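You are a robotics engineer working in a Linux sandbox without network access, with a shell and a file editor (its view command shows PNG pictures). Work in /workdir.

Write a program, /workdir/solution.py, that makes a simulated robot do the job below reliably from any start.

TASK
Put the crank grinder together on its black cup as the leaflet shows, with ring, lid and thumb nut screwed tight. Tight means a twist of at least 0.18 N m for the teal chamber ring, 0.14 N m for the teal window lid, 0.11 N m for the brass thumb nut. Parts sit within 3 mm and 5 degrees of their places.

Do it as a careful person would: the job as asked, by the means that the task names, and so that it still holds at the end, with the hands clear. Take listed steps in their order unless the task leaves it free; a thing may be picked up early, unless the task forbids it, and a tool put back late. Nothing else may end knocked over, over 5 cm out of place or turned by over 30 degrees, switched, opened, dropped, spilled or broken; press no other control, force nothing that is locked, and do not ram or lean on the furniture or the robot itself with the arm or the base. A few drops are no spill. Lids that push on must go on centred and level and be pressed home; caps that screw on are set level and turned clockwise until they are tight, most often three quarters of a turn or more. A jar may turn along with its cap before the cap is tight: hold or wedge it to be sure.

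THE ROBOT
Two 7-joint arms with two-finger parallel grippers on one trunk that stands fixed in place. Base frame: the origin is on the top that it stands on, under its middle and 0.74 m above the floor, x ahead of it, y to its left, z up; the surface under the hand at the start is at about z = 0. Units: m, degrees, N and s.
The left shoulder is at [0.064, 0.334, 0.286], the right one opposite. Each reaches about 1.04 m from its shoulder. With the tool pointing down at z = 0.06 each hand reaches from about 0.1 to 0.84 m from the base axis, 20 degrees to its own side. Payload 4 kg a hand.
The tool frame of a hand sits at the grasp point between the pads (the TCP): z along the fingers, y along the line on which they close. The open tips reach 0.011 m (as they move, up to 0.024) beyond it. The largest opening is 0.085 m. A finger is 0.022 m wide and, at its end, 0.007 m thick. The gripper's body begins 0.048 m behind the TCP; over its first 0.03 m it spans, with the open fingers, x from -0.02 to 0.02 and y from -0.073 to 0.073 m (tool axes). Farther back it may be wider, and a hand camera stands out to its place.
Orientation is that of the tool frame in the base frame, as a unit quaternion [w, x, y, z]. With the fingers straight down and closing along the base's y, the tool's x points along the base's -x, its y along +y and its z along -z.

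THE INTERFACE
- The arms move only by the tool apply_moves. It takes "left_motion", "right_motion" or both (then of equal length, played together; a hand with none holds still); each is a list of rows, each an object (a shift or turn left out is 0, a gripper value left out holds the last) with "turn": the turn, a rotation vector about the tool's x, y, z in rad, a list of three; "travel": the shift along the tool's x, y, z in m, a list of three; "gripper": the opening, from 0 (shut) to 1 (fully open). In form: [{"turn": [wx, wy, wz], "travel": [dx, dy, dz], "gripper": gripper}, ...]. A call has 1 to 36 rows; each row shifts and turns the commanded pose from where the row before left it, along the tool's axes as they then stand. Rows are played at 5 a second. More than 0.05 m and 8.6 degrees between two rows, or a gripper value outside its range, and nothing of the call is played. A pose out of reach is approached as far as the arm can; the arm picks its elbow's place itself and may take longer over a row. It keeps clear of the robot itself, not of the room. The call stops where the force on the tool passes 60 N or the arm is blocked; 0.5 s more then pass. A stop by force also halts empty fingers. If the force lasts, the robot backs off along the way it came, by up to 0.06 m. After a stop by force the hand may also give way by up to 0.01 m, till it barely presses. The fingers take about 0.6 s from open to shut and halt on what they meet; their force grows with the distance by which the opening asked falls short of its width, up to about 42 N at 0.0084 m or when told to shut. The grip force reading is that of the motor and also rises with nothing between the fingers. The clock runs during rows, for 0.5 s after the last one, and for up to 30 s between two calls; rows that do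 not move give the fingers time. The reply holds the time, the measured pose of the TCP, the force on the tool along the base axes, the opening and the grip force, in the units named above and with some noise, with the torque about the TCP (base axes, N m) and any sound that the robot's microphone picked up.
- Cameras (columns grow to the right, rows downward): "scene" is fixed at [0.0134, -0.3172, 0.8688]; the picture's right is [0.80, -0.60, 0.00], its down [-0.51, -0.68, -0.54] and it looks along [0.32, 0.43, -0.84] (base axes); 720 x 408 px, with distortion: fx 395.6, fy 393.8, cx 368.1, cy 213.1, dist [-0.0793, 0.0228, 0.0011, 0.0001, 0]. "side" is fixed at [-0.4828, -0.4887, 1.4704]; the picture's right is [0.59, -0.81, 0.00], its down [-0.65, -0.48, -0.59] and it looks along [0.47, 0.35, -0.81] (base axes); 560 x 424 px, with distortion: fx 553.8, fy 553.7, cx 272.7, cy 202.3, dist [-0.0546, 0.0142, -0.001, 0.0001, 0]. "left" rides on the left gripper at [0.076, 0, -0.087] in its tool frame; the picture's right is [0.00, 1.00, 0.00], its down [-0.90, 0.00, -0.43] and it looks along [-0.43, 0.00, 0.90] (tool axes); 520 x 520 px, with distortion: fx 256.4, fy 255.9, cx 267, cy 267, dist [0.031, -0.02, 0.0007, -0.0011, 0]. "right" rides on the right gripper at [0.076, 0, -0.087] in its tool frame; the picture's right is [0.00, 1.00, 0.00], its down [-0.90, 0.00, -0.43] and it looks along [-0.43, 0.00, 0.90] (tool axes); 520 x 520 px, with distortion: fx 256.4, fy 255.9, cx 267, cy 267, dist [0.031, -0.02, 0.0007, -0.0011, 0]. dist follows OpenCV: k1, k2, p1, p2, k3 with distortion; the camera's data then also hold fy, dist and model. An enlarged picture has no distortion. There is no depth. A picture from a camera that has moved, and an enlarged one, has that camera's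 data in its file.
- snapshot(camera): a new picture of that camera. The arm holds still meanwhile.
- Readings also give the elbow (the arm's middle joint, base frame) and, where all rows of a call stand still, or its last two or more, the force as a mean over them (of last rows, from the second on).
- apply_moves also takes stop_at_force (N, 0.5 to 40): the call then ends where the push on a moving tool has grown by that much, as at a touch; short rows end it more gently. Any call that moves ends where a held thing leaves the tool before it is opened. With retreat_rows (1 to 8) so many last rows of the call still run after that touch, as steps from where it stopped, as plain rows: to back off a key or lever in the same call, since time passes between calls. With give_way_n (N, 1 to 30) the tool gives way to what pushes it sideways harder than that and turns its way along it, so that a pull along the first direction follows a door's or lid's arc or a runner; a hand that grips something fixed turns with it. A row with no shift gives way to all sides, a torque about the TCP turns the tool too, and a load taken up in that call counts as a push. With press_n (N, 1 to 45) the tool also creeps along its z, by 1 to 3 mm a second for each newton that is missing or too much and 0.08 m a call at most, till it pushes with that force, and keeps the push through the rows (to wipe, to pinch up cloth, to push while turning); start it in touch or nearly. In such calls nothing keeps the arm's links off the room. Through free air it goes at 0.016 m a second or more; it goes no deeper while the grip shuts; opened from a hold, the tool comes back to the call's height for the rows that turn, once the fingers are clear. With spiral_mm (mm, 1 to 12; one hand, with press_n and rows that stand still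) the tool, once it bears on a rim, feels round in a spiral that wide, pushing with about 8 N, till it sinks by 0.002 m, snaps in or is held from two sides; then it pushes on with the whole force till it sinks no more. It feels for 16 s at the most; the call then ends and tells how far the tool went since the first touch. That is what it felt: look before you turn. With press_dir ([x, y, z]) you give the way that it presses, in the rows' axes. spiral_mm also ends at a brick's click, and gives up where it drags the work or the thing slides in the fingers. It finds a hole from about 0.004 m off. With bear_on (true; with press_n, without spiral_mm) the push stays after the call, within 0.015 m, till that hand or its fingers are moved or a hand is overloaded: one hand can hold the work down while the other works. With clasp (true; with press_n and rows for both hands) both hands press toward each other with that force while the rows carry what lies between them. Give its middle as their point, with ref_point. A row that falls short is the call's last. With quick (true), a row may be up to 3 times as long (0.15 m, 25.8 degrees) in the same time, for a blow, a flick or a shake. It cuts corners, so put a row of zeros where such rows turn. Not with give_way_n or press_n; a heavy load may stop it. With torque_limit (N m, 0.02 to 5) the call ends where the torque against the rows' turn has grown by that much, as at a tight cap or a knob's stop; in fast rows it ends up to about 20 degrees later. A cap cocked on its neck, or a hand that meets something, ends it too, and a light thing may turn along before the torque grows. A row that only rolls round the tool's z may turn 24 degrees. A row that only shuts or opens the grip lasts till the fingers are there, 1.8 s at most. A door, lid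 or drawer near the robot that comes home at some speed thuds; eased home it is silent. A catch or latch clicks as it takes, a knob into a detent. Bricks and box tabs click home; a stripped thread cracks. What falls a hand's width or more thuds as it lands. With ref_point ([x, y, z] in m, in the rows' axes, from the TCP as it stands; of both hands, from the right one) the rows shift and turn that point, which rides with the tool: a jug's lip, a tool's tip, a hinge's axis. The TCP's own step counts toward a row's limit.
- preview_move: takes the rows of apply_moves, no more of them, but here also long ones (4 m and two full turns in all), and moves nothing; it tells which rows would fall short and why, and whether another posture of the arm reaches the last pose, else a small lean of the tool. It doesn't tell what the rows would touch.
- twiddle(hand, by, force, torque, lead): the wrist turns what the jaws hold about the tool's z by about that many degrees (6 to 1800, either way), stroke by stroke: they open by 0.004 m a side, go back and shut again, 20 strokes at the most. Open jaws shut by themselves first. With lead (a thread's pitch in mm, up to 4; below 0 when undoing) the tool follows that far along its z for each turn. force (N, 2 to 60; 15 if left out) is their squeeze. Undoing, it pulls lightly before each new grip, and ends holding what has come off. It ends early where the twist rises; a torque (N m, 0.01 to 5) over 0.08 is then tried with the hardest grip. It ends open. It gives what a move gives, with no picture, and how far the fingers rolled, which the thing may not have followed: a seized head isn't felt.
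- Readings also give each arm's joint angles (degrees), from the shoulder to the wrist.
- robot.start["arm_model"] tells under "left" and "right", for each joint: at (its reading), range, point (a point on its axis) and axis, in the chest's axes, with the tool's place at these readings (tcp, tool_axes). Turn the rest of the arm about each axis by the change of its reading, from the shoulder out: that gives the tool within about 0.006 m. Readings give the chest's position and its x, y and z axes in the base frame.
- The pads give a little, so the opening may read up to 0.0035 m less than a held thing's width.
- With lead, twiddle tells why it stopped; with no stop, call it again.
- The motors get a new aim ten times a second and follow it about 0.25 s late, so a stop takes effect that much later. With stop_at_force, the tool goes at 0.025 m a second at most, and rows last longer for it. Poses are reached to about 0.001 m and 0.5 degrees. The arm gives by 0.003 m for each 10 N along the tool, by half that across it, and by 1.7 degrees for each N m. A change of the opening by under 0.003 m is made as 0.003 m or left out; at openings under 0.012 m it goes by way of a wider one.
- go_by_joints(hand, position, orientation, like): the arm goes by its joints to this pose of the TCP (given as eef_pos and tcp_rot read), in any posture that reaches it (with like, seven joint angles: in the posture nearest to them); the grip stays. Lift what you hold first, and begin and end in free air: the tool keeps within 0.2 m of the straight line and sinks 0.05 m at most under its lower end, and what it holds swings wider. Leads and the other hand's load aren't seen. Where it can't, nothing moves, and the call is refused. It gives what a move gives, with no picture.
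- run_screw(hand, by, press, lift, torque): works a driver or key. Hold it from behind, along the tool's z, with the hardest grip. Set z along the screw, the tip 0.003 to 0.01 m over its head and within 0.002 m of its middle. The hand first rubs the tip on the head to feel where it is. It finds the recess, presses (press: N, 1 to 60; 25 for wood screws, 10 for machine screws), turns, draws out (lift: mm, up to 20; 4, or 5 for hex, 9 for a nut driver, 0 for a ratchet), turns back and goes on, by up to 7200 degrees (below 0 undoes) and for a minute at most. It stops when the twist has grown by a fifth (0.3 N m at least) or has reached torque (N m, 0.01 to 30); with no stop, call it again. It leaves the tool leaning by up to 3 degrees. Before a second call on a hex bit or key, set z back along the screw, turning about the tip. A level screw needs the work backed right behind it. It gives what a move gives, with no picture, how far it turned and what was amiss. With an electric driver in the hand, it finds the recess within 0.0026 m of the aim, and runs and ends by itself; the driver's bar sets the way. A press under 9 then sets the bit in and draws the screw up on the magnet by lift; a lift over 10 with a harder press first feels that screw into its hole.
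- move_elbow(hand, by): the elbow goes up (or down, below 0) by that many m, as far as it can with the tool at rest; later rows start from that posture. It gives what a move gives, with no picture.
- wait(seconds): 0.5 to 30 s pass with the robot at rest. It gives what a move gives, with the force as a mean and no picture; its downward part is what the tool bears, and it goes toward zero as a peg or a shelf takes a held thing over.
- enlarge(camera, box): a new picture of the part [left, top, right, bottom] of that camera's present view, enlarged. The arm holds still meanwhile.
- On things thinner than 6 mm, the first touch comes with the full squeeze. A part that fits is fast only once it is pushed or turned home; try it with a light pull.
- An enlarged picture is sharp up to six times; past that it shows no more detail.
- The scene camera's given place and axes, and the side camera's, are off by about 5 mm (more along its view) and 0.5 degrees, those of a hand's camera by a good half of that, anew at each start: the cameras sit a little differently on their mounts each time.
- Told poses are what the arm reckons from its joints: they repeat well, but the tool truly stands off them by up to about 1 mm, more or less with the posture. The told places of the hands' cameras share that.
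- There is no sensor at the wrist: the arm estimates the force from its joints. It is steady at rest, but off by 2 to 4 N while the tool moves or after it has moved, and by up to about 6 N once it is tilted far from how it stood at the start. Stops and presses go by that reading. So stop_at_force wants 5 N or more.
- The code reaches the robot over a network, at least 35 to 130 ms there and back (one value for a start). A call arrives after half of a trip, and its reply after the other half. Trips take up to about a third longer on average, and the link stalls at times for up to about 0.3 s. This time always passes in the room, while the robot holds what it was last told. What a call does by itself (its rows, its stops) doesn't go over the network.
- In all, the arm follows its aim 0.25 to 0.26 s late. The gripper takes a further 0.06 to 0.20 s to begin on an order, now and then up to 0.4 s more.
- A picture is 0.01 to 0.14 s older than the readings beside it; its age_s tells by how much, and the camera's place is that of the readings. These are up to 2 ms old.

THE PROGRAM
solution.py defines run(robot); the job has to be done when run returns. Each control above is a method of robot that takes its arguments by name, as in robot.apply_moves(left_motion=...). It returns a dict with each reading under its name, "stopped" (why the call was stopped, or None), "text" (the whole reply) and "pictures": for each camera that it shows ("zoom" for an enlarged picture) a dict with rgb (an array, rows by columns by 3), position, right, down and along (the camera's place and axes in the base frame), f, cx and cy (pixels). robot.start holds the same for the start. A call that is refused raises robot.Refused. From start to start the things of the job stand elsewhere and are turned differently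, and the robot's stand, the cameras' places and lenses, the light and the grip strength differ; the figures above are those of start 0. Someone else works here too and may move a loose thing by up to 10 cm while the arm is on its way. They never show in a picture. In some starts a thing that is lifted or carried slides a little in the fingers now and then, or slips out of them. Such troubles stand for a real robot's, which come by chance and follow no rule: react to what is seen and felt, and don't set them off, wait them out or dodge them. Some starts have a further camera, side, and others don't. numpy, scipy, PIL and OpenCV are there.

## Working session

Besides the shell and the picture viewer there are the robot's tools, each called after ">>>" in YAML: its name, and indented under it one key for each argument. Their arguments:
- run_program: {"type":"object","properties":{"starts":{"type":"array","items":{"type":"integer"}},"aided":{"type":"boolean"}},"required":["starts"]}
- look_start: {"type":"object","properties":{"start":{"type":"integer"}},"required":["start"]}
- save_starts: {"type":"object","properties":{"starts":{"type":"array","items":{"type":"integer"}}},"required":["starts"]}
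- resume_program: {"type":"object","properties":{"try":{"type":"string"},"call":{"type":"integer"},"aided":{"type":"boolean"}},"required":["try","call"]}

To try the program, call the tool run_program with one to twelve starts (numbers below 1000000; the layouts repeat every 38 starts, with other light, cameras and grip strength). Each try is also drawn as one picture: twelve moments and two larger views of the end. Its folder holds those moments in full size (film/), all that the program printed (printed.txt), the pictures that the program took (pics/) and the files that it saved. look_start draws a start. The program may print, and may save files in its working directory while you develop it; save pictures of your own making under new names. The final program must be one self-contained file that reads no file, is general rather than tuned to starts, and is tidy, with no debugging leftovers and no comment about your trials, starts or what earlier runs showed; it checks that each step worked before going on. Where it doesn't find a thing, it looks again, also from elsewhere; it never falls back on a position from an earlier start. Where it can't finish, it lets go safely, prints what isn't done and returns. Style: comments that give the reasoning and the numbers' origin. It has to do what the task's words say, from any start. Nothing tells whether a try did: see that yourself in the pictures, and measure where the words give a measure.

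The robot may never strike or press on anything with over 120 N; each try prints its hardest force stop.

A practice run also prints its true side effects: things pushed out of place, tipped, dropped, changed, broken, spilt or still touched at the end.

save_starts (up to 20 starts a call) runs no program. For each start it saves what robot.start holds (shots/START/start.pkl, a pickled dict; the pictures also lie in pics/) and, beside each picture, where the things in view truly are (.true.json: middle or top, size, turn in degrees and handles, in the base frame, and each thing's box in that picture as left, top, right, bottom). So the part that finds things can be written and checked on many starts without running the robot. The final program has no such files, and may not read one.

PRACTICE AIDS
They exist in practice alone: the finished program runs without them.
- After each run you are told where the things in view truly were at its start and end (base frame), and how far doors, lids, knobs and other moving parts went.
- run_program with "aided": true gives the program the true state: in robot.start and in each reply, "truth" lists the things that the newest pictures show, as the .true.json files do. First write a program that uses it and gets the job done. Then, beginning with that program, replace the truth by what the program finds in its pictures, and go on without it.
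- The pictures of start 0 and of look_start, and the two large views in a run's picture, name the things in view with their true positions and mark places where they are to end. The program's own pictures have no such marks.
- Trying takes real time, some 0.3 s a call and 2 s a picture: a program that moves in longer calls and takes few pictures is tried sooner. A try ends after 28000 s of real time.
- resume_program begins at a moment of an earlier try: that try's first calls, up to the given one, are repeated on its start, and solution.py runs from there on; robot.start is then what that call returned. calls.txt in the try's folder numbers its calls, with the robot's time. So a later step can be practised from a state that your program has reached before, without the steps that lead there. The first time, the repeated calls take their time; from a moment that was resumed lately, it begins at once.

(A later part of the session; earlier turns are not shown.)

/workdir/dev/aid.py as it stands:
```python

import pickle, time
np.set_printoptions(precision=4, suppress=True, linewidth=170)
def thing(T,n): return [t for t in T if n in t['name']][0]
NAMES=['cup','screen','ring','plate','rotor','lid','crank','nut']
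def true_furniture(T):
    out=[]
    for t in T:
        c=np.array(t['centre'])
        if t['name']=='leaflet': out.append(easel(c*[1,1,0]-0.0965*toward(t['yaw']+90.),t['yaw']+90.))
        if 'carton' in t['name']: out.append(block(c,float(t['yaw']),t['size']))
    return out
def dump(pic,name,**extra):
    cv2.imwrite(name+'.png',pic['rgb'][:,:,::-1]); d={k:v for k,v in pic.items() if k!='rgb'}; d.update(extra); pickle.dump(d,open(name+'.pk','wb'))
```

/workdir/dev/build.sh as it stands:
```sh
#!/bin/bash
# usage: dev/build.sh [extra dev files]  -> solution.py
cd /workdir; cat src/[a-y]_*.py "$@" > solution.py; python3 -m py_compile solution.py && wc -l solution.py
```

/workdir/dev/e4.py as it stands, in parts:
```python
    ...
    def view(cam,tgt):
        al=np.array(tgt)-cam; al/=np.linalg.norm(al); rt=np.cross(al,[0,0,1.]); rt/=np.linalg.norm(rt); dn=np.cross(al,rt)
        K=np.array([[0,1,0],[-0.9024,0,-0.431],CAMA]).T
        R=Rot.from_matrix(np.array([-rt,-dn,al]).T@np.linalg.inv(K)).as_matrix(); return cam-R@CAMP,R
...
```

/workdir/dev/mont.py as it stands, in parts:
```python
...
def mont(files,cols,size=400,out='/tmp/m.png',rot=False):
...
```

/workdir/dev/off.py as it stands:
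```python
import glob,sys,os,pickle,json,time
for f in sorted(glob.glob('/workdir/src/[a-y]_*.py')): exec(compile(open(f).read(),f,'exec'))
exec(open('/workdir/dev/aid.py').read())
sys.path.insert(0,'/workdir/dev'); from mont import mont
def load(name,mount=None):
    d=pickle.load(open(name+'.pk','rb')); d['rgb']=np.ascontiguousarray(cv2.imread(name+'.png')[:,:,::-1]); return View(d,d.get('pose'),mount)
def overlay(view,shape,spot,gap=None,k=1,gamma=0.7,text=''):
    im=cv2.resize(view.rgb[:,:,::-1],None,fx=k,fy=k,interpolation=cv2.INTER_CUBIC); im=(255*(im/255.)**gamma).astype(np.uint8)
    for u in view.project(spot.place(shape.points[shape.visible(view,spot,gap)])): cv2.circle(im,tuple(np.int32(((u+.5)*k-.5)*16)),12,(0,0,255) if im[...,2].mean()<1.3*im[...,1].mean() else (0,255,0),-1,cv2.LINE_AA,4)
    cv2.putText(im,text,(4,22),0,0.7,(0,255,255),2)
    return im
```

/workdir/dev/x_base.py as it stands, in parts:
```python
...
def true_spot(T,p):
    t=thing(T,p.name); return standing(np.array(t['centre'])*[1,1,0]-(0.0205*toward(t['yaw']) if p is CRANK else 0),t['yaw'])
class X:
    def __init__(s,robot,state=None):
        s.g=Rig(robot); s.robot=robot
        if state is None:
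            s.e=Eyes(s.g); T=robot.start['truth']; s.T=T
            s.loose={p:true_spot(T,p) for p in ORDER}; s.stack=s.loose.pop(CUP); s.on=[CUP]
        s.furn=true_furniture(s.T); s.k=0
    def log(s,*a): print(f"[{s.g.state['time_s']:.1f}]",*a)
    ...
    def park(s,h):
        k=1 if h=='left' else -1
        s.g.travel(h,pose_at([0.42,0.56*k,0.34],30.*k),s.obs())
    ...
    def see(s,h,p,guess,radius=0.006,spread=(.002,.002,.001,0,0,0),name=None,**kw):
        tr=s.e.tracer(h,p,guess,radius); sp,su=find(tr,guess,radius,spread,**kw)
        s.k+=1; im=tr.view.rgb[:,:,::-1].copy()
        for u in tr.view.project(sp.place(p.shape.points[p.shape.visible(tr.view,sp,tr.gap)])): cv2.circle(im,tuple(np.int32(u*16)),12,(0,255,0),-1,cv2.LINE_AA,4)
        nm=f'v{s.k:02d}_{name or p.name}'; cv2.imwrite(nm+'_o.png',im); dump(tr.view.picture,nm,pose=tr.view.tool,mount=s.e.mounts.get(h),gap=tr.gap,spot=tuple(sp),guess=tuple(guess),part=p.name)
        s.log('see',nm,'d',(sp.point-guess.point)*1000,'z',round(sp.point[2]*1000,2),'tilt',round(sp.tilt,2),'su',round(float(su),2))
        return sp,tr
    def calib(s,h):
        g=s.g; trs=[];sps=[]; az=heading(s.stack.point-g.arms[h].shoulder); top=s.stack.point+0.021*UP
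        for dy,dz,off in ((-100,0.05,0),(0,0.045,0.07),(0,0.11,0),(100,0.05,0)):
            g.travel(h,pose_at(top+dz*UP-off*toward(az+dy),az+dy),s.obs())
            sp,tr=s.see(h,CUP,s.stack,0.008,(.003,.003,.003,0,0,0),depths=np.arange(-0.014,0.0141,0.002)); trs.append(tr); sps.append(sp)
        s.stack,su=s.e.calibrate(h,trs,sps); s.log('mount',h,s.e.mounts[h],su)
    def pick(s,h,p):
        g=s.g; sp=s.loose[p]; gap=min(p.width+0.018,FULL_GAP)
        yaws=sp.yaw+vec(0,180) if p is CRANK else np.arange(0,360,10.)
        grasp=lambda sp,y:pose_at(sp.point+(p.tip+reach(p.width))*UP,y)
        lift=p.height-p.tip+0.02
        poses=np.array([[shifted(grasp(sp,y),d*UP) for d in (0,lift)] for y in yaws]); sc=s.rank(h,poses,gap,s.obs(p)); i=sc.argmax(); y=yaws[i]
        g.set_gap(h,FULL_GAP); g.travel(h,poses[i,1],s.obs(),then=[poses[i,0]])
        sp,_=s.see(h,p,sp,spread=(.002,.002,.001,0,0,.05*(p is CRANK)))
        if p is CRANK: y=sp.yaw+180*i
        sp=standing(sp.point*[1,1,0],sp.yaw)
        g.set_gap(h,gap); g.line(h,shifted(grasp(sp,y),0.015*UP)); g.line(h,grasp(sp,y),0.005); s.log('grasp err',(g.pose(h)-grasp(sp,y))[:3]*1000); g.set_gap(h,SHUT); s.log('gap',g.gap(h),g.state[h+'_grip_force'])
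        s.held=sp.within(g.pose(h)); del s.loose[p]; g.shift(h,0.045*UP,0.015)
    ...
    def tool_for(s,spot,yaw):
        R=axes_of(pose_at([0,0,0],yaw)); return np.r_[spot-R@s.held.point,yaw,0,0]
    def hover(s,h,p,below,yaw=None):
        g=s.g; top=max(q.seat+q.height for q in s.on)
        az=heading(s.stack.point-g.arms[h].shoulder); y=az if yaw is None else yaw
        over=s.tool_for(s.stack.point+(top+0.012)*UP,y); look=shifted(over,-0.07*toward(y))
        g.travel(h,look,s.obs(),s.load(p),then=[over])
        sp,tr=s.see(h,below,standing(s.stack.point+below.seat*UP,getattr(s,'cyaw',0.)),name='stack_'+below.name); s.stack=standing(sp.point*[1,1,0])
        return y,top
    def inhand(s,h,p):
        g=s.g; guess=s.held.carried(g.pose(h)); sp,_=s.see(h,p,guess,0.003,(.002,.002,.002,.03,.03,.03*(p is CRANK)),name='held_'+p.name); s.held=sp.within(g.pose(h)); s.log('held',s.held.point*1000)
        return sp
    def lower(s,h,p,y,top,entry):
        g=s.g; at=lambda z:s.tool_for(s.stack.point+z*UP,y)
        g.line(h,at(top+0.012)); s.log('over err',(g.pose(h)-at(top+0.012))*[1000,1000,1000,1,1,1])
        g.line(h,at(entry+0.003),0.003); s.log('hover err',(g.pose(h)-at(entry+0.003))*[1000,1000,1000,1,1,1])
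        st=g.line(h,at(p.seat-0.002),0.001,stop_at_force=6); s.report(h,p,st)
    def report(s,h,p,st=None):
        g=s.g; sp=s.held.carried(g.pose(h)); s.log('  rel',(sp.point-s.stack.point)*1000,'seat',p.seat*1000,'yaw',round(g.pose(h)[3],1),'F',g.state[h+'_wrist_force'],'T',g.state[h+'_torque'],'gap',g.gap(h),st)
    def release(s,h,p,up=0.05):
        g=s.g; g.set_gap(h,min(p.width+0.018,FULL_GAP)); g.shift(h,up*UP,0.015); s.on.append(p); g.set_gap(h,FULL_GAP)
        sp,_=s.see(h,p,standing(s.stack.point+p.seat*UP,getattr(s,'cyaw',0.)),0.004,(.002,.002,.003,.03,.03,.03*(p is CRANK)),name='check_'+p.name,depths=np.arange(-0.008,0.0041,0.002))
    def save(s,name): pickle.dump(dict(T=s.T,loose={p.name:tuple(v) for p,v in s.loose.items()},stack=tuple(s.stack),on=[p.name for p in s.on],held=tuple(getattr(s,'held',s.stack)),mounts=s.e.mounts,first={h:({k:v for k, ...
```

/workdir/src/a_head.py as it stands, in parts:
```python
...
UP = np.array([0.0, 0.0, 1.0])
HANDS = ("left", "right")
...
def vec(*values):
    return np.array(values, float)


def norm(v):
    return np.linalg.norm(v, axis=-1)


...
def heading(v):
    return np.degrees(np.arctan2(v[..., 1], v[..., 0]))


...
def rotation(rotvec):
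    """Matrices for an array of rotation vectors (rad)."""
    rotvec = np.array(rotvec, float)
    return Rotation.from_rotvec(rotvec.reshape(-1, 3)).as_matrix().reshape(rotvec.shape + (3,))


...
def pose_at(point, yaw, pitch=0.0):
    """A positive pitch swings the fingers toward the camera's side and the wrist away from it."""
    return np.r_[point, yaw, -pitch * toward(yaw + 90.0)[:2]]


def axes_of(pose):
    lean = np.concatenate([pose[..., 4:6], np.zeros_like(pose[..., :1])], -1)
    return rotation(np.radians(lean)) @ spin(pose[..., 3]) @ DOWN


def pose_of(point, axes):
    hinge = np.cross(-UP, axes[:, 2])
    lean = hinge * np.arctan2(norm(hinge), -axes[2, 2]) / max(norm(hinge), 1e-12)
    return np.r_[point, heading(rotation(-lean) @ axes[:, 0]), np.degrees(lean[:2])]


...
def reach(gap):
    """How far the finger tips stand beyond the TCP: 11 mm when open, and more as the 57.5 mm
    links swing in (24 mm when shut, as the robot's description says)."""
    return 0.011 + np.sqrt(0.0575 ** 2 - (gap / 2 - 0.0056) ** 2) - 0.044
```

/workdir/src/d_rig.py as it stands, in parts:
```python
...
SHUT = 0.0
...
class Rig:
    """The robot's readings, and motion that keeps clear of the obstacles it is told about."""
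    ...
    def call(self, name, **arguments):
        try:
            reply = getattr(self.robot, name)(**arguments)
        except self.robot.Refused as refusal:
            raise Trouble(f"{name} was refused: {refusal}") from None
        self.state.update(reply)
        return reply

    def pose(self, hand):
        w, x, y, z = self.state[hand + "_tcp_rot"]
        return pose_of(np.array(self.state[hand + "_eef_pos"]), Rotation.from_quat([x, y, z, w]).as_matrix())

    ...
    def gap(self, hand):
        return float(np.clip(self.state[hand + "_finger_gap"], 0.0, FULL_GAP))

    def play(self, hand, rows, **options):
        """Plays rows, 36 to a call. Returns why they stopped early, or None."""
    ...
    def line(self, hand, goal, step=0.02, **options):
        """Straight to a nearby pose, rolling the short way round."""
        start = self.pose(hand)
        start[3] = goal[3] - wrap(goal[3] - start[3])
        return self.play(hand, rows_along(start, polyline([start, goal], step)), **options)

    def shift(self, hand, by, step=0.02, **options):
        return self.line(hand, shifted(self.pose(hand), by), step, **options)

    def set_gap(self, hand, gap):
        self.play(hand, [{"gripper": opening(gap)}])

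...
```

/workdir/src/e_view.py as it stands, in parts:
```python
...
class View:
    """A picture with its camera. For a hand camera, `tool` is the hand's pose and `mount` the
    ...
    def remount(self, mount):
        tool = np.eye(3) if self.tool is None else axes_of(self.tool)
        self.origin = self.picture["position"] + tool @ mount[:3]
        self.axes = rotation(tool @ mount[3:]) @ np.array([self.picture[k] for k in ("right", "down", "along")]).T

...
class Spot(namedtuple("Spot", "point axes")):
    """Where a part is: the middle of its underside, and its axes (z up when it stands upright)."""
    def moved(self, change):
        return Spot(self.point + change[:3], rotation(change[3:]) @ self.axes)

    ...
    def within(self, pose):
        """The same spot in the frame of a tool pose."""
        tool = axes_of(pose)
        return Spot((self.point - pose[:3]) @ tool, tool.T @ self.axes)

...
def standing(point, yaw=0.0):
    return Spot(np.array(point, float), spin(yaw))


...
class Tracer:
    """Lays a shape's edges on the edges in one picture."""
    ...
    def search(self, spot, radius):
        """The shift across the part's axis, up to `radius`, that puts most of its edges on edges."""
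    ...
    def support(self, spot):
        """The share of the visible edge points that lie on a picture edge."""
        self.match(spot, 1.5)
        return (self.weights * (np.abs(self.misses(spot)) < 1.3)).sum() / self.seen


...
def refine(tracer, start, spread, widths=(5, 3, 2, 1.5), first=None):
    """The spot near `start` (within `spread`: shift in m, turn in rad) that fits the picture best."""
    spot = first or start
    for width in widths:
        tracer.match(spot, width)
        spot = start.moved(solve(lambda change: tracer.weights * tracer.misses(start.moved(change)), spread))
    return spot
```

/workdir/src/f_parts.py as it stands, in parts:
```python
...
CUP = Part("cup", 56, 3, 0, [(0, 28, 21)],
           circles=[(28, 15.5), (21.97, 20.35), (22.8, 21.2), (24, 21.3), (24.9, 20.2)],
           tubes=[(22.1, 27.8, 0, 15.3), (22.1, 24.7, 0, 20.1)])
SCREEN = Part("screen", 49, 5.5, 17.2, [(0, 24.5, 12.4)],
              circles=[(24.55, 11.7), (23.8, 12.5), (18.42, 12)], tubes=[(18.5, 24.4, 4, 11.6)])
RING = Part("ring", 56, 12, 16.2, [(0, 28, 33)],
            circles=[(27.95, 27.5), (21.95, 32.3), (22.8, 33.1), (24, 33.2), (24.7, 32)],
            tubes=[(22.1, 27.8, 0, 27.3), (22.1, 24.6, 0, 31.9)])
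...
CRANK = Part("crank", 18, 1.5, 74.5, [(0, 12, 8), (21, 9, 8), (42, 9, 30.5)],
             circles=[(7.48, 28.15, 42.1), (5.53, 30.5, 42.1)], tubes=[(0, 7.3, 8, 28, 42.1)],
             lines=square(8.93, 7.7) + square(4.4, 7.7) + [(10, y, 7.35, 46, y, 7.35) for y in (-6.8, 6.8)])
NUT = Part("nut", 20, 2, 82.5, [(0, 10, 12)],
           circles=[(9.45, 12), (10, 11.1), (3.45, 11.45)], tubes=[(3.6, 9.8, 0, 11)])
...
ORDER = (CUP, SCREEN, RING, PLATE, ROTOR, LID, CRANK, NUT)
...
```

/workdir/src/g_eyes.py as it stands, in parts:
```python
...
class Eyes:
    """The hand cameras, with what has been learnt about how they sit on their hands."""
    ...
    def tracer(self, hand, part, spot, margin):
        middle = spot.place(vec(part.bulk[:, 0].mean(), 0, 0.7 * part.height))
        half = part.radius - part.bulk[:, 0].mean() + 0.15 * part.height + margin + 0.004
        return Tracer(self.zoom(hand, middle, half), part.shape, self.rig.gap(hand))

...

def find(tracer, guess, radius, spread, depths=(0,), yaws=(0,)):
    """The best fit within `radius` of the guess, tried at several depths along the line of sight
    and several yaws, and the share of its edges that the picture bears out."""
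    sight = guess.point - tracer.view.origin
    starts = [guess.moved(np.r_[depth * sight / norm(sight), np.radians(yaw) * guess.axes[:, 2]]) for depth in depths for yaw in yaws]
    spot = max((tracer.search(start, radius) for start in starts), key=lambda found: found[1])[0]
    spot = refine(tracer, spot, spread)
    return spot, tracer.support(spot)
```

View /tmp/m.png

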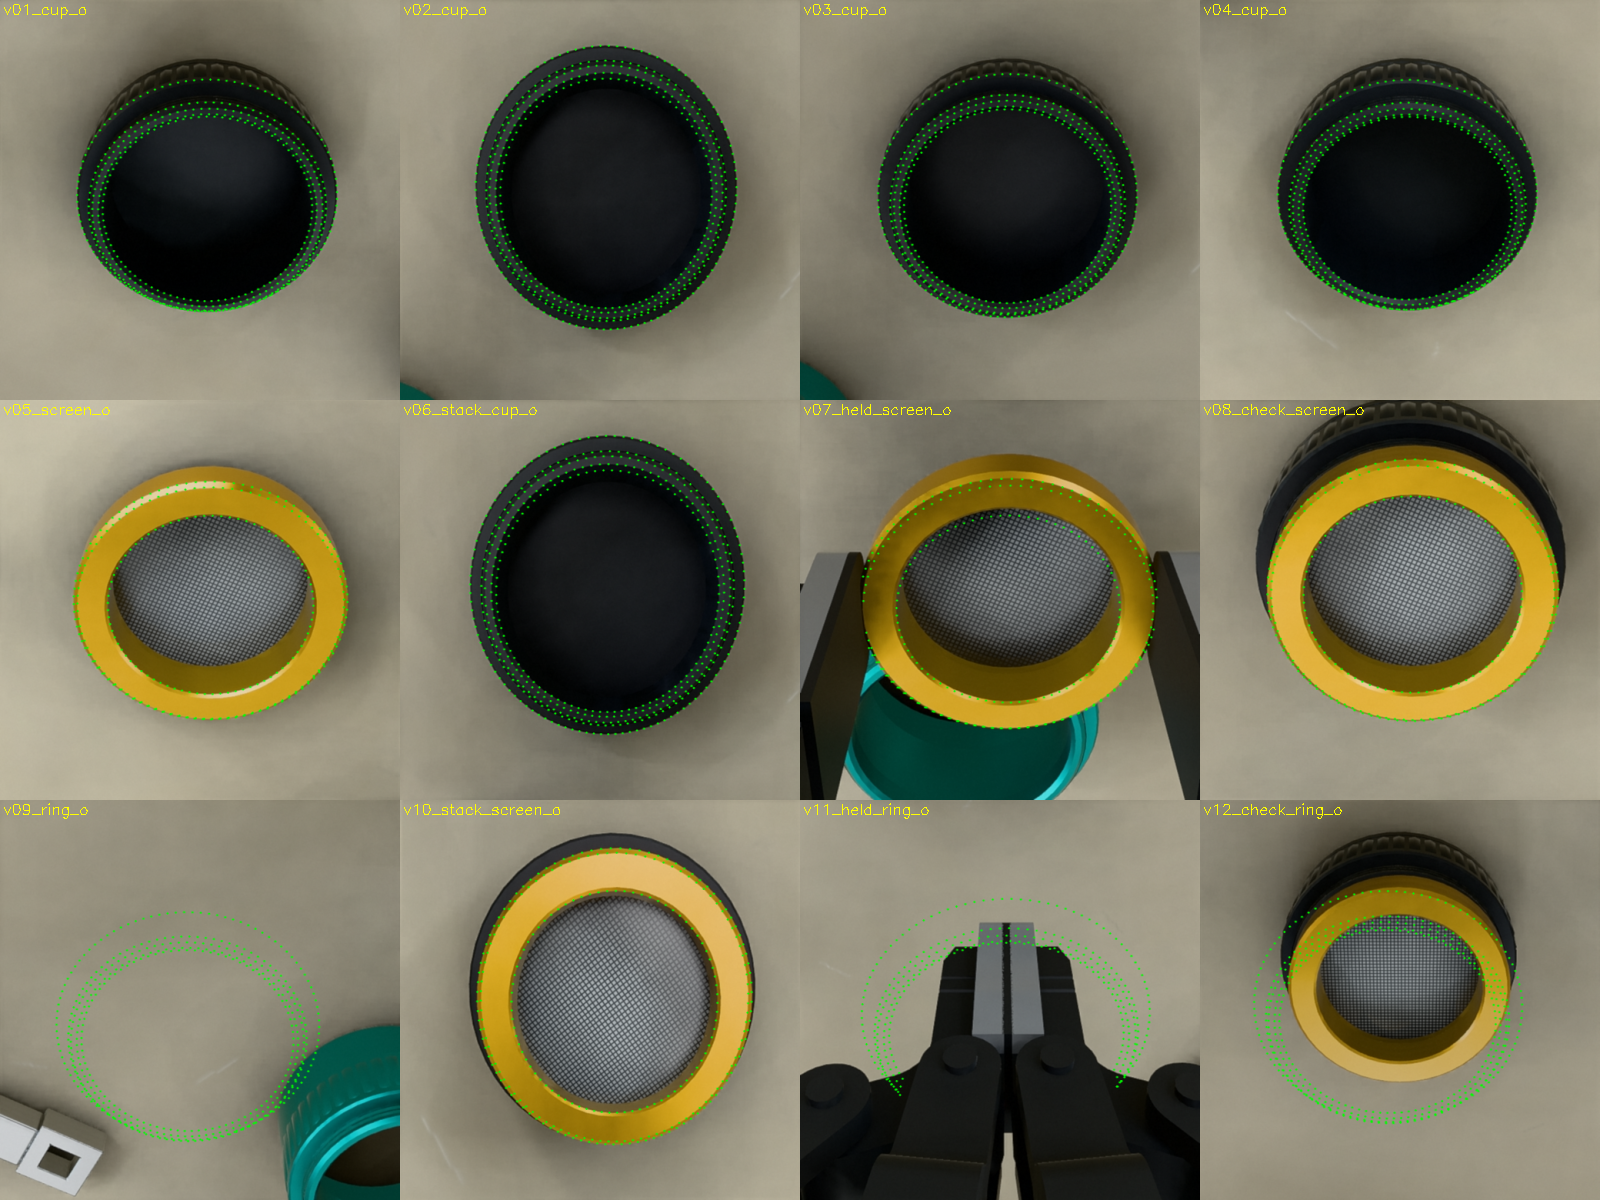

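```bash
cd /workdir; cat > dev/t_held.py <<'E'
exec(open('/workdir/dev/off.py').read())
PARTS={p.name:p for p in ORDER}
ims=[]
for f in sys.argv[1:]:
    v=load(f[:-3]); d=v.picture; v.remount(d['mount']); p=PARTS[d['part']]; guess=Spot(*d['guess']); tr=Tracer(v,p.shape,d['gap']); R=axes_of(v.tool)
    res=[]
    for tilt in np.arange(-12,13,3.):
        for dz in (-0.004,-0.002,0,0.002,0.004):
            st=guess.moved(np.r_[dz*R[:,2],np.radians(tilt)*R[:,1]]); sp,sc=tr.search(st,0.004); res.append((sc,tilt,dz,sp))
    res.sort(key=lambda a:-a[0])
    for sc,tilt,dz,sp in res[:4]:
        sp=refine(tr,sp,(.002,.002,.002,.05,.05,0)); w=sp.within(v.tool); print(round(sc,3),tilt,dz,w.point*1000,np.degrees(w.axes[:2,2]),round(float(tr.support(sp)),2))
    ims.append(overlay(v,p.shape,refine(tr,res[0][3],(.002,.002,.002,.05,.05,0)),d['gap']))
    print(guess.within(v.tool).point*1000)
mont(ims,len(ims),520)
E
python3 dev/t_held.py runs/009_start4/v07_held_screen.pk; cat runs/009_start4/calls.txt | sed -n 20,42p | cut -c1-200
```

```text
0.343 -3.0 0 [ 0.0422 -0.31   27.7974] [3.2145 0.2088] 0.96
0.328 -6.0 0.002 [ 0.0186 -0.3097 27.8234] [3.2487 0.2093] 0.96
0.308 -3.0 -0.002 [ 0.0545 -0.3106 27.7836] [3.1987 0.2105] 0.96
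0.302 0.0 -0.002 [ 0.0664 -0.3108 27.7712] [3.1798 0.2084] 0.96
[ 0.4894 -0.2016 28.1997]
20 30.8 s preview_move
21 33.4 s apply_moves
22 33.5 s enlarge
23 34.6 s apply_moves
24 35.4 s apply_moves
25 36.7 s apply_moves
26 38.4 s apply_moves
27 39.6 s apply_moves
28 39.7 s preview_move
29 44.5 s apply_moves
30 44.7 s enlarge
31 44.8 s enlarge
32 46.3 s apply_moves
33 47.5 s apply_moves
34 50.1 s apply_moves
35 51.3 s apply_moves
36 52.8 s apply_moves
37 53.8 s apply_moves
38 53.9 s enlarge
39 54.8 s apply_moves
40 54.9 s preview_move
41 56.3 s apply_moves
42 56.4 s enlarge
```

```bash
cd /workdir; python3 - <<'E'
s=open('src/g_eyes.py').read()
i=s.index('def find(')
s=s[:i]+'''def find(tracer, guess, radius, spread, depths=(0,), turns=((0, 0, 0),)):
    """The best fit within `radius` of the guess, tried at several depths along the line of sight
    and several turns (rotation vectors, degrees), and the share of its edges that the picture bears out."""
    sight = guess.point - tracer.view.origin
    starts = [guess.moved(np.r_[depth * sight / norm(sight), np.radians(turn)]) for depth in depths for turn in turns]
    found = sorted((tracer.search(start, radius) for start in starts), key=lambda pair: -pair[1])
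    fits = [refine(tracer, spot, spread) for spot, _ in found[:2]]
    return max(((spot, tracer.support(spot)) for spot in fits), key=lambda pair: pair[1])
'''
open('src/g_eyes.py','w').write(s)
s=open('dev/x_base.py').read()
s=s.replace("        return sp,tr\n","        s.su=su; return sp,tr\n")
s=s.replace("        if p is CRANK: y=sp.yaw+180*i\n","""        if s.su<0.55:
            s.loose[p]=true_spot(g.call('snapshot',camera=h)['truth'],p); return s.pick(h,p)
        if p is CRANK: y=sp.yaw+180*i
""")
s=s.replace("(.002,.002,.002,.03,.03,.03*(p is CRANK)),name='held_'+p.name)","(.002,.002,.002,.05,.05,.03*(p is CRANK)),name='held_'+p.name,depths=(-.003,0,.003),turns=np.arange(-12,13,3.)[:,None]*axes_of(g.pose(h))[:,1])")
s=s.replace("R=axes_of(pose_at([0,0,0],yaw)); return np.r_[spot-R@s.held.point,yaw,0,0]","""R=axes_of(pose_at([0,0,0],yaw)); a=R@s.held.axes[:,2]; w=np.cross(a,UP); R=rotation(w*np.arcsin(norm(w))/max(norm(w),1e-9))@R
        o=pose_of(spot-R@s.held.point,R); o[3]=yaw; return o""")
s=s.replace("        g=s.g; at=lambda","        g=s.g; assert g.gap(h)>p.width-0.004; at=lambda")
s=s.replace("    def release(","""    def turn(s,h,p,by,step=8,**kw):
        g=s.g; R=axes_of(g.pose(h)); n=int(abs(by)/step); ax=R.T@-UP
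        o=g.call('apply_moves',**{h+'_motion':[{'turn':(ax*np.radians(by/n)).tolist()}]*n},ref_point=s.held.point.tolist(),**kw); s.report(h,p,o['stopped'])
        extra=[l for l in o['text'].split('\\n') if not l.startswith(('left_','right_','chest','time'))]; print('     ',extra); return o['stopped']
    def release(""")
open('dev/x_base.py','w').write(s)
E
cat > dev/e6.py <<'E'
def run(robot):
    s=X(robot); g=s.g
    for h in HANDS: g.shift(h,[0,0,max(0,0.33-g.pose(h)[2])],0.04)
    for h in HANDS: s.park(h)
    h='left'; s.calib(h)
    s.pick(h,SCREEN); s.inhand(h,SCREEN); y,top=s.hover(h,SCREEN,CUP); s.inhand(h,SCREEN); s.lower(h,SCREEN,y,top,0.0212); s.release(h,SCREEN)
    az=heading(s.stack.point-g.arms[h].shoulder)
    s.pick(h,RING); s.inhand(h,RING); y,top=s.hover(h,RING,SCREEN,az+140); s.inhand(h,RING); s.lower(h,RING,y,top,0.0296)
    s.save('st.pk')
    for i in range(6):
        if s.turn(h,RING,48,press_n=15,torque_limit=0.25): break
    s.release(h,RING); print([t for t in g.call('snapshot',camera=h)['truth'] if 'cup' in t['name'] or 'ring' in t['name']])
E
dev/build.sh dev/aid.py dev/x_base.py dev/e6.py
```

```text
810 solution.py
```

>>> run_program:
  starts: [4]
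  aided: true

```text
start 4: the program ran to its end; ended at 91 s after 67 calls; force stops 0; side effects: none; picture: runs/010_start4/film.png
truly, at the start (base frame, m): black catch cup middle [0.415, -0.105, 0.011], turned -65.0 degrees; gold sifting screen middle [0.531, 0.26, 0.006], turned -34.0 degrees; red toothed plate middle [0.439, -0.29, 0.008], turned -92.0 degrees; purple rotor middle [0.214, 0.134, 0.021], turned 147.0 degrees; grinder crank middle [0.42, 0.067, 0.015], turned 21.0 degrees; teal chamber ring middle [0.42, -0.008, 0.017], turned -93.0 degrees; teal window lid middle [0.436, 0.239, 0.011], turned -13.0 degrees; brass thumb nut middle [0.376, 0.167, 0.006], turned -44.0 degrees; stock carton middle [0.4, -0.47, 0.045], turned -87.0 degrees; leaflet middle [0.699, 0.03, 0.133], turned -90.0 degrees
truly, at the end (base frame, m): black catch cup middle [0.418, -0.108, 0.011], turned -73.0 degrees; gold sifting screen middle [0.418, -0.108, 0.023], turned -83.0 degrees; red toothed plate middle [0.439, -0.29, 0.008], turned -92.0 degrees; purple rotor middle [0.214, 0.134, 0.021], turned 147.0 degrees; grinder crank middle [0.42, 0.067, 0.015], turned 21.0 degrees; teal chamber ring middle [0.418, -0.108, 0.035], turned 107.0 degrees; teal window lid middle [0.436, 0.239, 0.011], turned -13.0 degrees; brass thumb nut middle [0.376, 0.167, 0.006], turned -44.0 degrees; leaflet middle [0.699, 0.03, 0.133], turned -90.0 degrees; stock carton middle [0.4, -0.47, 0.045], turned -87.0 degrees
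1.9, 0.2, 4.9] T [0.0, 0.33, 0.1] gap 0.0493 None
[53.7] see v09_check_screen d [-0.0811 -0.9217 -0.069 ] z 17.13 tilt 0.06 su 0.92
[56.1] see v10_ring d [-0.0912  0.2244 -0.1774] z -0.18 tilt 0.0 su 0.87
[59.7] grasp err [-0.7088  0.3756 -0.4574]
[61.4] gap 0.055 25.7
[62.6] see v11_held_ring d [ 0.2459 -0.1507 -0.1661] z 45.23 tilt 0.16 su 0.81
[62.6] held [ 0.8314 -0.2152 31.8657]
[67.9] see v12_stack_screen d [-0.3252 -0.8201 -0.0233] z 17.18 tilt 0.0 su 0.93
[67.9] see v13_held_ring d [ 0.1726 -0.1015  0.1814] z 41.72 tilt 0.22 su 0.82
[67.9] held [ 0.7318 -0.0409 31.6848]
[69.8] over err [ 0.2555 -0.0037  1.0136 -0.046  -0.0269 -0.1737]
[71.2] hover err [ 0.5555 -0.0037 -1.1864 -0.046  -0.2683  0.0712]
[75.0]   rel [-0.0612 -0.0715 19.6152] seat 16.2 yaw 89.2 F [0.9, 1.4, 2.3] T [-0.25, 0.19, -0.05] gap 0.055 stopped in row 16 (left hand): the force on the tool changed by as much as was asked; the commanded pose now lies on the row's line, as far along as the tool got
[76.8]   rel [ 1.8959 -0.2893 18.8159] seat 16.2 yaw 41.1 F [-1.0, 4.3, 12.5] T [-0.34, 0.23, -0.02] gap 0.055 None
      ["left joints allow a turn about the tool's z of: [310.0, -120.0]"]
[78.7]   rel [ 2.896 -0.682 18.417] seat 16.2 yaw -6.7 F [-1.4, 5.0, 13.0] T [-0.21, 0.04, -0.11] gap 0.055 None
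      ["left joints allow a turn about the tool's z of: [260.0, -170.0]"]
[80.6]   rel [ 3.0924 -1.2355 18.4176] seat 16.2 yaw -54.6 F [-0.1, 3.0, 15.5] T [0.07, 0.06, 0.0] gap 0.055 None
      ["left joints allow a turn about the tool's z of: [210.0, -220.0]"]
[82.5]   rel [ 2.9325 -2.3606 18.0226] seat 16.2 yaw -102.7 F [-0.1, 1.8, 16.7] T [0.13, 0.26, -0.06] gap 0.055 None
      ["left joints allow a turn about the tool's z of: [160.0, -270.0]"]
[84.3]   rel [ 2.9011 -2.5708 17.9202] seat 16.2 yaw -150.7 F [0.3, 1.6, 13.8] T [0.04, 0.12, 0.07] gap 0.055 None
      ["left joints allow a turn about the tool's z of: [110.0, -310.0]"]
[86.2]   rel [ 3.1044 -2.7787 17.6167] seat 16.2 yaw 161.2 F [1.3, 1.6, 15.0] T [-0.3, 0.28, -0.14] gap 0.055 None
      ["left joints allow a turn about the tool's z of: [70.0, -360.0]"]
[90.3] see v14_check_ring d [ 3.1253 -1.974   1.9745] z 18.17 tilt 0.09 su 0.9
[{'name': 'black catch cup', 'centre': [0.418, -0.108, 0.011], 'size': [0.056, 0.056, 0.021], 'yaw': -73.0, 'tilt': 0, 'foot_top_z': [0.0, 0.021]}, {'name': 'teal chamber ring', 'centre': [0.418, -0.108, 0.035], 'size': [0.056, 0.056, 0.033], 'yaw': 107.0, 'tilt': 0, 'foot_top_z': [0.018, 0.051]}]
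```

```bash
cd /workdir; cat runs/010_start4/printed.txt | cut -c1-260
```

```text
[19.6] see v01_cup d [ 0.3439  0.9476 -0.6245] z -0.62 tilt 0.0 su 0.9
[23.4] see v02_cup d [-0.4979 -0.1578 -1.3004] z -1.3 tilt 0.0 su 0.88
[25.1] see v03_cup d [-1.0806  0.1613 -0.9142] z -0.91 tilt 0.0 su 0.92
[28.8] see v04_cup d [ 0.4963 -0.6916 -0.9468] z -0.95 tilt 0.0 su 0.89
[28.8] mount left [-0.0005 -0.0008 -0.0015 -0.0009  0.0069  0.0017] 0.8625233
[32.8] see v05_screen d [ 0.0184  0.2469 -0.2755] z -0.28 tilt 0.0 su 0.91
[36.0] grasp err [-0.2184 -0.5469 -0.7051]
[37.8] gap 0.0493 25.4
[39.0] see v06_held_screen d [ 0.3374 -0.4783 -0.1659] z 45.93 tilt 0.22 su 0.94
[39.0] held [ 0.6561 -0.0273 26.5659]
[44.1] see v07_stack_cup d [-0.1343 -0.0817 -0.0662] z 0.06 tilt 0.0 su 0.88
[44.1] see v08_held_screen d [-0.0444  0.406   0.0621] z 33.29 tilt 0.2 su 0.97
[44.1] held [ 0.3124 -0.2487 26.5065]
[46.2] over err [-1.1064  0.6371  0.5914 -0.1782 -0.433  -0.0023]
[47.6] hover err [ 0.7936  0.0371 -0.2086  0.334   0.3338  0.015 ]
[50.0]   rel [-0.1646 -0.7317 16.8922] seat 17.2 yaw -50.9 F [1.9, 0.2, 4.9] T [0.0, 0.33, 0.1] gap 0.0493 None
[53.7] see v09_check_screen d [-0.0811 -0.9217 -0.069 ] z 17.13 tilt 0.06 su 0.92
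[56.1] see v10_ring d [-0.0912  0.2244 -0.1774] z -0.18 tilt 0.0 su 0.87
[59.7] grasp err [-0.7088  0.3756 -0.4574]
[61.4] gap 0.055 25.7
[62.6] see v11_held_ring d [ 0.2459 -0.1507 -0.1661] z 45.23 tilt 0.16 su 0.81
[62.6] held [ 0.8314 -0.2152 31.8657]
[67.9] see v12_stack_screen d [-0.3252 -0.8201 -0.0233] z 17.18 tilt 0.0 su 0.93
[67.9] see v13_held_ring d [ 0.1726 -0.1015  0.1814] z 41.72 tilt 0.22 su 0.82
[67.9] held [ 0.7318 -0.0409 31.6848]
[69.8] over err [ 0.2555 -0.0037  1.0136 -0.046  -0.0269 -0.1737]
[71.2] hover err [ 0.5555 -0.0037 -1.1864 -0.046  -0.2683  0.0712]
[75.0]   rel [-0.0612 -0.0715 19.6152] seat 16.2 yaw 89.2 F [0.9, 1.4, 2.3] T [-0.25, 0.19, -0.05] gap 0.055 stopped in row 16 (left hand): the force on the tool changed by as much as was asked; the commanded pose now lies on the row's line, as far along as th
[76.8]   rel [ 1.8959 -0.2893 18.8159] seat 16.2 yaw 41.1 F [-1.0, 4.3, 12.5] T [-0.34, 0.23, -0.02] gap 0.055 None
      ["left joints allow a turn about the tool's z of: [310.0, -120.0]"]
[78.7]   rel [ 2.896 -0.682 18.417] seat 16.2 yaw -6.7 F [-1.4, 5.0, 13.0] T [-0.21, 0.04, -0.11] gap 0.055 None
      ["left joints allow a turn about the tool's z of: [260.0, -170.0]"]
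[80.6]   rel [ 3.0924 -1.2355 18.4176] seat 16.2 yaw -54.6 F [-0.1, 3.0, 15.5] T [0.07, 0.06, 0.0] gap 0.055 None
      ["left joints allow a turn about the tool's z of: [210.0, -220.0]"]
[82.5]   rel [ 2.9325 -2.3606 18.0226] seat 16.2 yaw -102.7 F [-0.1, 1.8, 16.7] T [0.13, 0.26, -0.06] gap 0.055 None
      ["left joints allow a turn about the tool's z of: [160.0, -270.0]"]
[84.3]   rel [ 2.9011 -2.5708 17.9202] seat 16.2 yaw -150.7 F [0.3, 1.6, 13.8] T [0.04, 0.12, 0.07] gap 0.055 None
      ["left joints allow a turn about the tool's z of: [110.0, -310.0]"]
[86.2]   rel [ 3.1044 -2.7787 17.6167] seat 16.2 yaw 161.2 F [1.3, 1.6, 15.0] T [-0.3, 0.28, -0.14] gap 0.055 None
      ["left joints allow a turn about the tool's z of: [70.0, -360.0]"]
[90.3] see v14_check_ring d [ 3.1253 -1.974   1.9745] z 18.17 tilt 0.09 su 0.9
[{'name': 'black catch cup', 'centre': [0.418, -0.108, 0.011], 'size': [0.056, 0.056, 0.021], 'yaw': -73.0, 'tilt': 0, 'foot_top_z': [0.0, 0.021]}, {'name': 'teal chamber ring', 'centre': [0.418, -0.108, 0.035], 'size': [0.056, 0.056, 0.033], 'yaw': 107.0, 'ti
```

```bash
cd /workdir; python3 - <<'E'
s=open('dev/x_base.py').read()
s=s.replace("        s.furn=true_furniture","""        else:
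            d=pickle.load(open(state,'rb')); s.T=d['T']; s.e=Eyes.__new__(Eyes); s.e.rig=s.g; s.e.mounts=d['mounts']
            s.e.first={h:View(dict(p,rgb=np.zeros((520,520,3),np.uint8)),t) for h,(p,t) in d['first'].items()}
            s.loose={PARTS[n]:Spot(*v) for n,v in d['loose'].items()}; s.stack=Spot(*d['stack']); s.on=[PARTS[n] for n in d['on']]; s.held=Spot(*d['held'])
        s.furn=true_furniture""")
s=s.replace("s.g=Rig(robot); s.robot=robot","""if 'arm_model' not in robot.start: robot.start['arm_model']=pickle.load(open('/workdir/shots/4/start.pkl','rb'))['arm_model']
        s.g=Rig(robot); s.robot=robot""")
s=s.replace("'gap',g.gap(h),st)","'gap',g.gap(h),(st or '')[:70],[(t['name'].split()[-1],t['yaw'],t['centre'][2]) for t in g.state.get('truth',[]) if t['name'].split()[-1] in ('cup',p.name) or p is NUT and 'crank' in t['name']])")
s=s.replace("print('     ',extra); ","extra=[l for l in extra if 'joints allow' not in l]; extra and print('     ',extra); ")
open('dev/x_base.py','w').write(s)
E
tail -8 runs/010_start4/calls.txt
cat > dev/e7.py <<'E'
def run(robot):
    s=X(robot,'/workdir/runs/010_start4/st.pk'); g=s.g; h='left'
    for k in range(3):
        g.set_gap(h,0.07); p=g.pose(h); 
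        g.play(h,[{'turn':[0,0,-np.radians(20)]}]*14); g.set_gap(h,SHUT); s.report(h,RING)
        g.call('snapshot',camera='side')
        for i in range(6):
            st=s.turn(h,RING,48,press_n=20,torque_limit=0.3)
            if st: break
        if st: break
    o=g.call('wait',seconds=1); s.report(h,RING); print(st)
    for tl in (0.3,0.5):
        st=s.turn(h,RING,24,step=2,press_n=30,torque_limit=tl); print(st)
    s.release(h,RING); s.save('st.pk')
E
dev/build.sh dev/aid.py dev/x_base.py dev/e7.py
```

```text
60 82.5 s apply_moves
61 84.3 s apply_moves
62 86.2 s apply_moves
63 87.8 s apply_moves
64 89.3 s apply_moves
65 90.3 s apply_moves
66 90.4 s enlarge
67 90.6 s snapshot
817 solution.py
```

>>> resume_program:
  try: "010_start4"
  call: 62
  aided: true

```text
start 4: the program ran to its end; ended at 108 s after 12 calls; force stops 0; side effects: none; picture: runs/011_start4/film.png
truly, at the start (base frame, m): black catch cup middle [0.415, -0.105, 0.011], turned -65.0 degrees; gold sifting screen middle [0.531, 0.26, 0.006], turned -34.0 degrees; red toothed plate middle [0.439, -0.29, 0.008], turned -92.0 degrees; purple rotor middle [0.214, 0.134, 0.021], turned 147.0 degrees; grinder crank middle [0.42, 0.067, 0.015], turned 21.0 degrees; teal chamber ring middle [0.42, -0.008, 0.017], turned -93.0 degrees; teal window lid middle [0.436, 0.239, 0.011], turned -13.0 degrees; brass thumb nut middle [0.376, 0.167, 0.006], turned -44.0 degrees; stock carton middle [0.4, -0.47, 0.045], turned -87.0 degrees; leaflet middle [0.699, 0.03, 0.133], turned -90.0 degrees
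truly, at the end (base frame, m): black catch cup middle [0.42, -0.116, 0.011], turned -128.0 degrees; gold sifting screen middle [0.419, -0.116, 0.023], turned -138.0 degrees; red toothed plate middle [0.439, -0.29, 0.008], turned -92.0 degrees; purple rotor middle [0.214, 0.134, 0.021], turned 147.0 degrees; grinder crank middle [0.42, 0.067, 0.015], turned 21.0 degrees; teal chamber ring middle [0.42, -0.116, 0.035], turned 43.0 degrees; teal window lid middle [0.436, 0.239, 0.011], turned -13.0 degrees; brass thumb nut middle [0.376, 0.167, 0.006], turned -44.0 degrees; leaflet middle [0.699, 0.03, 0.133], turned -90.0 degrees; stock carton middle [0.4, -0.47, 0.045], turned -87.0 degrees
[94.1]   rel [1.4691 0.5162 8.5226] seat 16.2 yaw 81.2 F [1.0, 0.1, 1.6] T [0.12, 0.2, -0.15] gap 0.056  [('cup', -73.0, 0.011), ('ring', 107.0, 0.035)]
[96.9]   rel [ 3.1868 -2.9002  2.8139] seat 16.2 yaw 37.8 F [2.0, 0.3, 1.4] T [0.07, 0.43, -0.04] gap 0.0547 stopped in row 6 (left hand): the torque grew by the amount asked; the [('cup', -100.0, 0.011), ('ring', 71.0, 0.035)]
      ['stopped in row 6 (left hand): the torque grew by the amount asked; the commanded pose is now the measured one']
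[98.5]   rel [ 3.4868 -3.0002  2.8139] seat 16.2 yaw 37.8 F [2.1, -0.3, 0.7] T [0.07, 0.45, -0.05] gap 0.0547  [('cup', -100.0, 0.011), ('ring', 71.0, 0.035)]
stopped in row 6 (left hand): the torque grew by the amount asked; the commanded pose is now the measured one
[100.2]   rel [ 6.2101 -5.1178  2.613 ] seat 16.2 yaw 30.3 F [1.0, 1.3, 2.8] T [-0.11, 0.44, 0.01] gap 0.055 stopped in row 5 (left hand): the torque grew by the amount asked; the [('cup', -107.0, 0.011), ('ring', 64.0, 0.035)]
      ['stopped in row 5 (left hand): the torque grew by the amount asked; the commanded pose is now the measured one']
stopped in row 5 (left hand): the torque grew by the amount asked; the commanded pose is now the measured one
[104.0]   rel [  7.4306 -10.2869 -11.6845] seat 16.2 yaw 6.8 F [-2.4, 1.4, 27.5] T [0.5, 0.65, 0.27] gap 0.056  [('cup', -128.0, 0.01), ('ring', 43.0, 0.035)]
None
[107.9] see v01_check_ring d [-1.3094 -5.939  -3.1901] z 13.01 tilt 2.68 su 0.22
```

```bash
cd /workdir; sed -i "s/'gap',g.gap(h),(st/'gap',g.gap(h),g.state[h+'_grip_force'],(st/" dev/x_base.py
cat > dev/e7.py <<'E'
def run(robot):
    s=X(robot,'/workdir/runs/010_start4/st.pk'); g=s.g; h='left'
    s.report(h,RING); g.call('wait',seconds=1); s.report(h,RING,'wait')
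    for i in range(3):
        g.play(h,[{'travel':[0,0,-0.002]}]); s.report(h,RING,'up2')
    g.set_gap(h,0.07); s.report(h,RING,'open')
    g.play(h,[{'turn':[0,0,-np.radians(20)]}]*14); s.report(h,RING,'back')
    sp,_=s.see(h,RING,standing(s.stack.point+vec(0.003,-0.002,0.018)),0.004)
    g.line(h,pose_at(sp.point+(0.012+reach(0.056))*UP,g.pose(h)[3]),0.003); s.report(h,RING,'centred')
    g.set_gap(h,SHUT); s.held=sp.within(g.pose(h)); s.stack=standing(sp.point*[1,1,0]); s.report(h,RING,'shut')
    g.call('wait',seconds=1); s.report(h,RING,'wait')
    for i in range(4):
        g.play(h,[{'travel':[0,0,0.001]}]); s.report(h,RING,'down1')
    g.call('snapshot',camera='side')
    for i in range(7):
        st=s.turn(h,RING,40,step=5,torque_limit=0.3)
        if st: break
    s.inhand(h,RING); s.report(h,RING)
E
dev/build.sh dev/aid.py dev/x_base.py dev/e7.py
```

```text
821 solution.py
```

>>> resume_program:
  try: "010_start4"
  call: 62
  aided: true

```text
start 4: the program ran to its end; ended at 120 s after 23 calls; force stops 0; side effects: gr ring is still touched; picture: runs/012_start4/film.png
truly, at the start (base frame, m): black catch cup middle [0.415, -0.105, 0.011], turned -65.0 degrees; gold sifting screen middle [0.531, 0.26, 0.006], turned -34.0 degrees; red toothed plate middle [0.439, -0.29, 0.008], turned -92.0 degrees; purple rotor middle [0.214, 0.134, 0.021], turned 147.0 degrees; grinder crank middle [0.42, 0.067, 0.015], turned 21.0 degrees; teal chamber ring middle [0.42, -0.008, 0.017], turned -93.0 degrees; teal window lid middle [0.436, 0.239, 0.011], turned -13.0 degrees; brass thumb nut middle [0.376, 0.167, 0.006], turned -44.0 degrees; stock carton middle [0.4, -0.47, 0.045], turned -87.0 degrees; leaflet middle [0.699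, 0.03, 0.133], turned -90.0 degrees
truly, at the end (base frame, m): black catch cup middle [0.418, -0.108, 0.011], turned -95.0 degrees; gold sifting screen middle [0.418, -0.108, 0.023], turned -105.0 degrees; red toothed plate middle [0.439, -0.29, 0.008], turned -92.0 degrees; purple rotor middle [0.214, 0.134, 0.021], turned 147.0 degrees; grinder crank middle [0.42, 0.067, 0.015], turned 21.0 degrees; teal chamber ring middle [0.418, -0.108, 0.034], turned -172.0 degrees; teal window lid middle [0.436, 0.239, 0.011], turned -13.0 degrees; brass thumb nut middle [0.376, 0.167, 0.006], turned -44.0 degrees; leaflet middle [0.699, 0.03, 0.133], turned -90.0 degrees; stock carton middle [0.4, -0.47, 0.045], turned -87.0 degrees
tred [('cup', -73.0, 0.011), ('ring', 107.0, 0.035)]
[99.0]   rel [ 0.      0.     17.9929] seat 16.2 yaw 81.0 F [1.8, -0.8, -0.7] T [-0.02, 0.25, -0.19] gap 0.056 25.6 shut [('cup', -73.0, 0.011), ('ring', 107.0, 0.035)]
[100.6]   rel [ 0.      0.     17.9929] seat 16.2 yaw 81.0 F [1.9, -0.9, -0.7] T [-0.03, 0.22, -0.17] gap 0.056 26.0 wait [('cup', -73.0, 0.011), ('ring', 107.0, 0.035)]
[101.4]   rel [ 0.     -0.1    17.9929] seat 16.2 yaw 81.0 F [1.1, -0.4, 1.9] T [-0.03, 0.28, -0.19] gap 0.056 25.6 down1 [('cup', -73.0, 0.011), ('ring', 107.0, 0.035)]
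[102.2]   rel [ 0.1    -0.2    17.9929] seat 16.2 yaw 81.0 F [1.1, 0.0, 3.6] T [0.01, 0.31, -0.21] gap 0.056 26.1 down1 [('cup', -73.0, 0.011), ('ring', 107.0, 0.035)]
[103.0]   rel [ 0.0505 -0.2422 17.993 ] seat 16.2 yaw 81.0 F [0.4, 0.3, 5.3] T [0.04, 0.16, -0.19] gap 0.056 25.9 down1 [('cup', -73.0, 0.011), ('ring', 107.0, 0.035)]
[103.9]   rel [ 0.0505 -0.2422 17.993 ] seat 16.2 yaw 81.0 F [0.0, 1.1, 7.3] T [0.0, 0.32, -0.18] gap 0.056 26.0 down1 [('cup', -73.0, 0.011), ('ring', 107.0, 0.035)]
[106.2]   rel [ 0.2712 -0.2159 17.7928] seat 16.2 yaw 41.0 F [2.9, 0.5, 4.8] T [-0.05, 0.48, -0.17] gap 0.056 26.4  [('cup', -74.0, 0.011), ('ring', 67.0, 0.034)]
[108.4]   rel [ 1.036  -0.2332 17.3922] seat 16.2 yaw 1.3 F [0.4, 0.7, 4.6] T [-0.08, 0.01, -0.15] gap 0.056 25.9  [('cup', -75.0, 0.011), ('ring', 27.0, 0.034)]
[110.6]   rel [ 1.2356 -0.2322 17.0929] seat 16.2 yaw -38.6 F [0.8, 0.6, 4.3] T [-0.04, 0.18, -0.02] gap 0.056 25.2  [('cup', -75.0, 0.011), ('ring', -13.0, 0.034)]
[112.8]   rel [ 0.7761 -1.1268 16.8938] seat 16.2 yaw -78.7 F [0.0, 0.1, 5.1] T [0.01, -0.15, -0.14] gap 0.056 25.1  [('cup', -77.0, 0.011), ('ring', -52.0, 0.034)]
[115.1]   rel [ 0.4802 -1.419  16.5951] seat 16.2 yaw -118.7 F [0.8, 0.1, 3.6] T [-0.05, 0.18, 0.03] gap 0.056 25.8  [('cup', -80.0, 0.011), ('ring', -92.0, 0.034)]
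[117.3]   rel [ 1.1612 -0.8617 16.395 ] seat 16.2 yaw -158.7 F [1.9, -0.2, 4.6] T [0.07, 0.18, -0.03] gap 0.056 25.5  [('cup', -88.0, 0.011), ('ring', -132.0, 0.034)]
[119.5]   rel [ 0.7645 -1.193  16.195 ] seat 16.2 yaw 161.2 F [1.8, 0.7, 4.1] T [-0.21, 0.2, -0.08] gap 0.0557 26.1  [('cup', -95.0, 0.011), ('ring', -172.0, 0.034)]
[119.5] see v02_held_ring d [0.0729 0.7893 0.8146] z 17.01 tilt 0.12 su 0.79
[119.5] held [ 0.2529  0.357  31.6922]
[119.5]   rel [ 0.8374 -0.4037 17.0095] seat 16.2 yaw 161.2 F [1.8, 0.7, 4.1] T [-0.21, 0.2, -0.08] gap 0.0557 26.1  [('cup', -95.0, 0.011), ('ring', -172.0, 0.034)]
```

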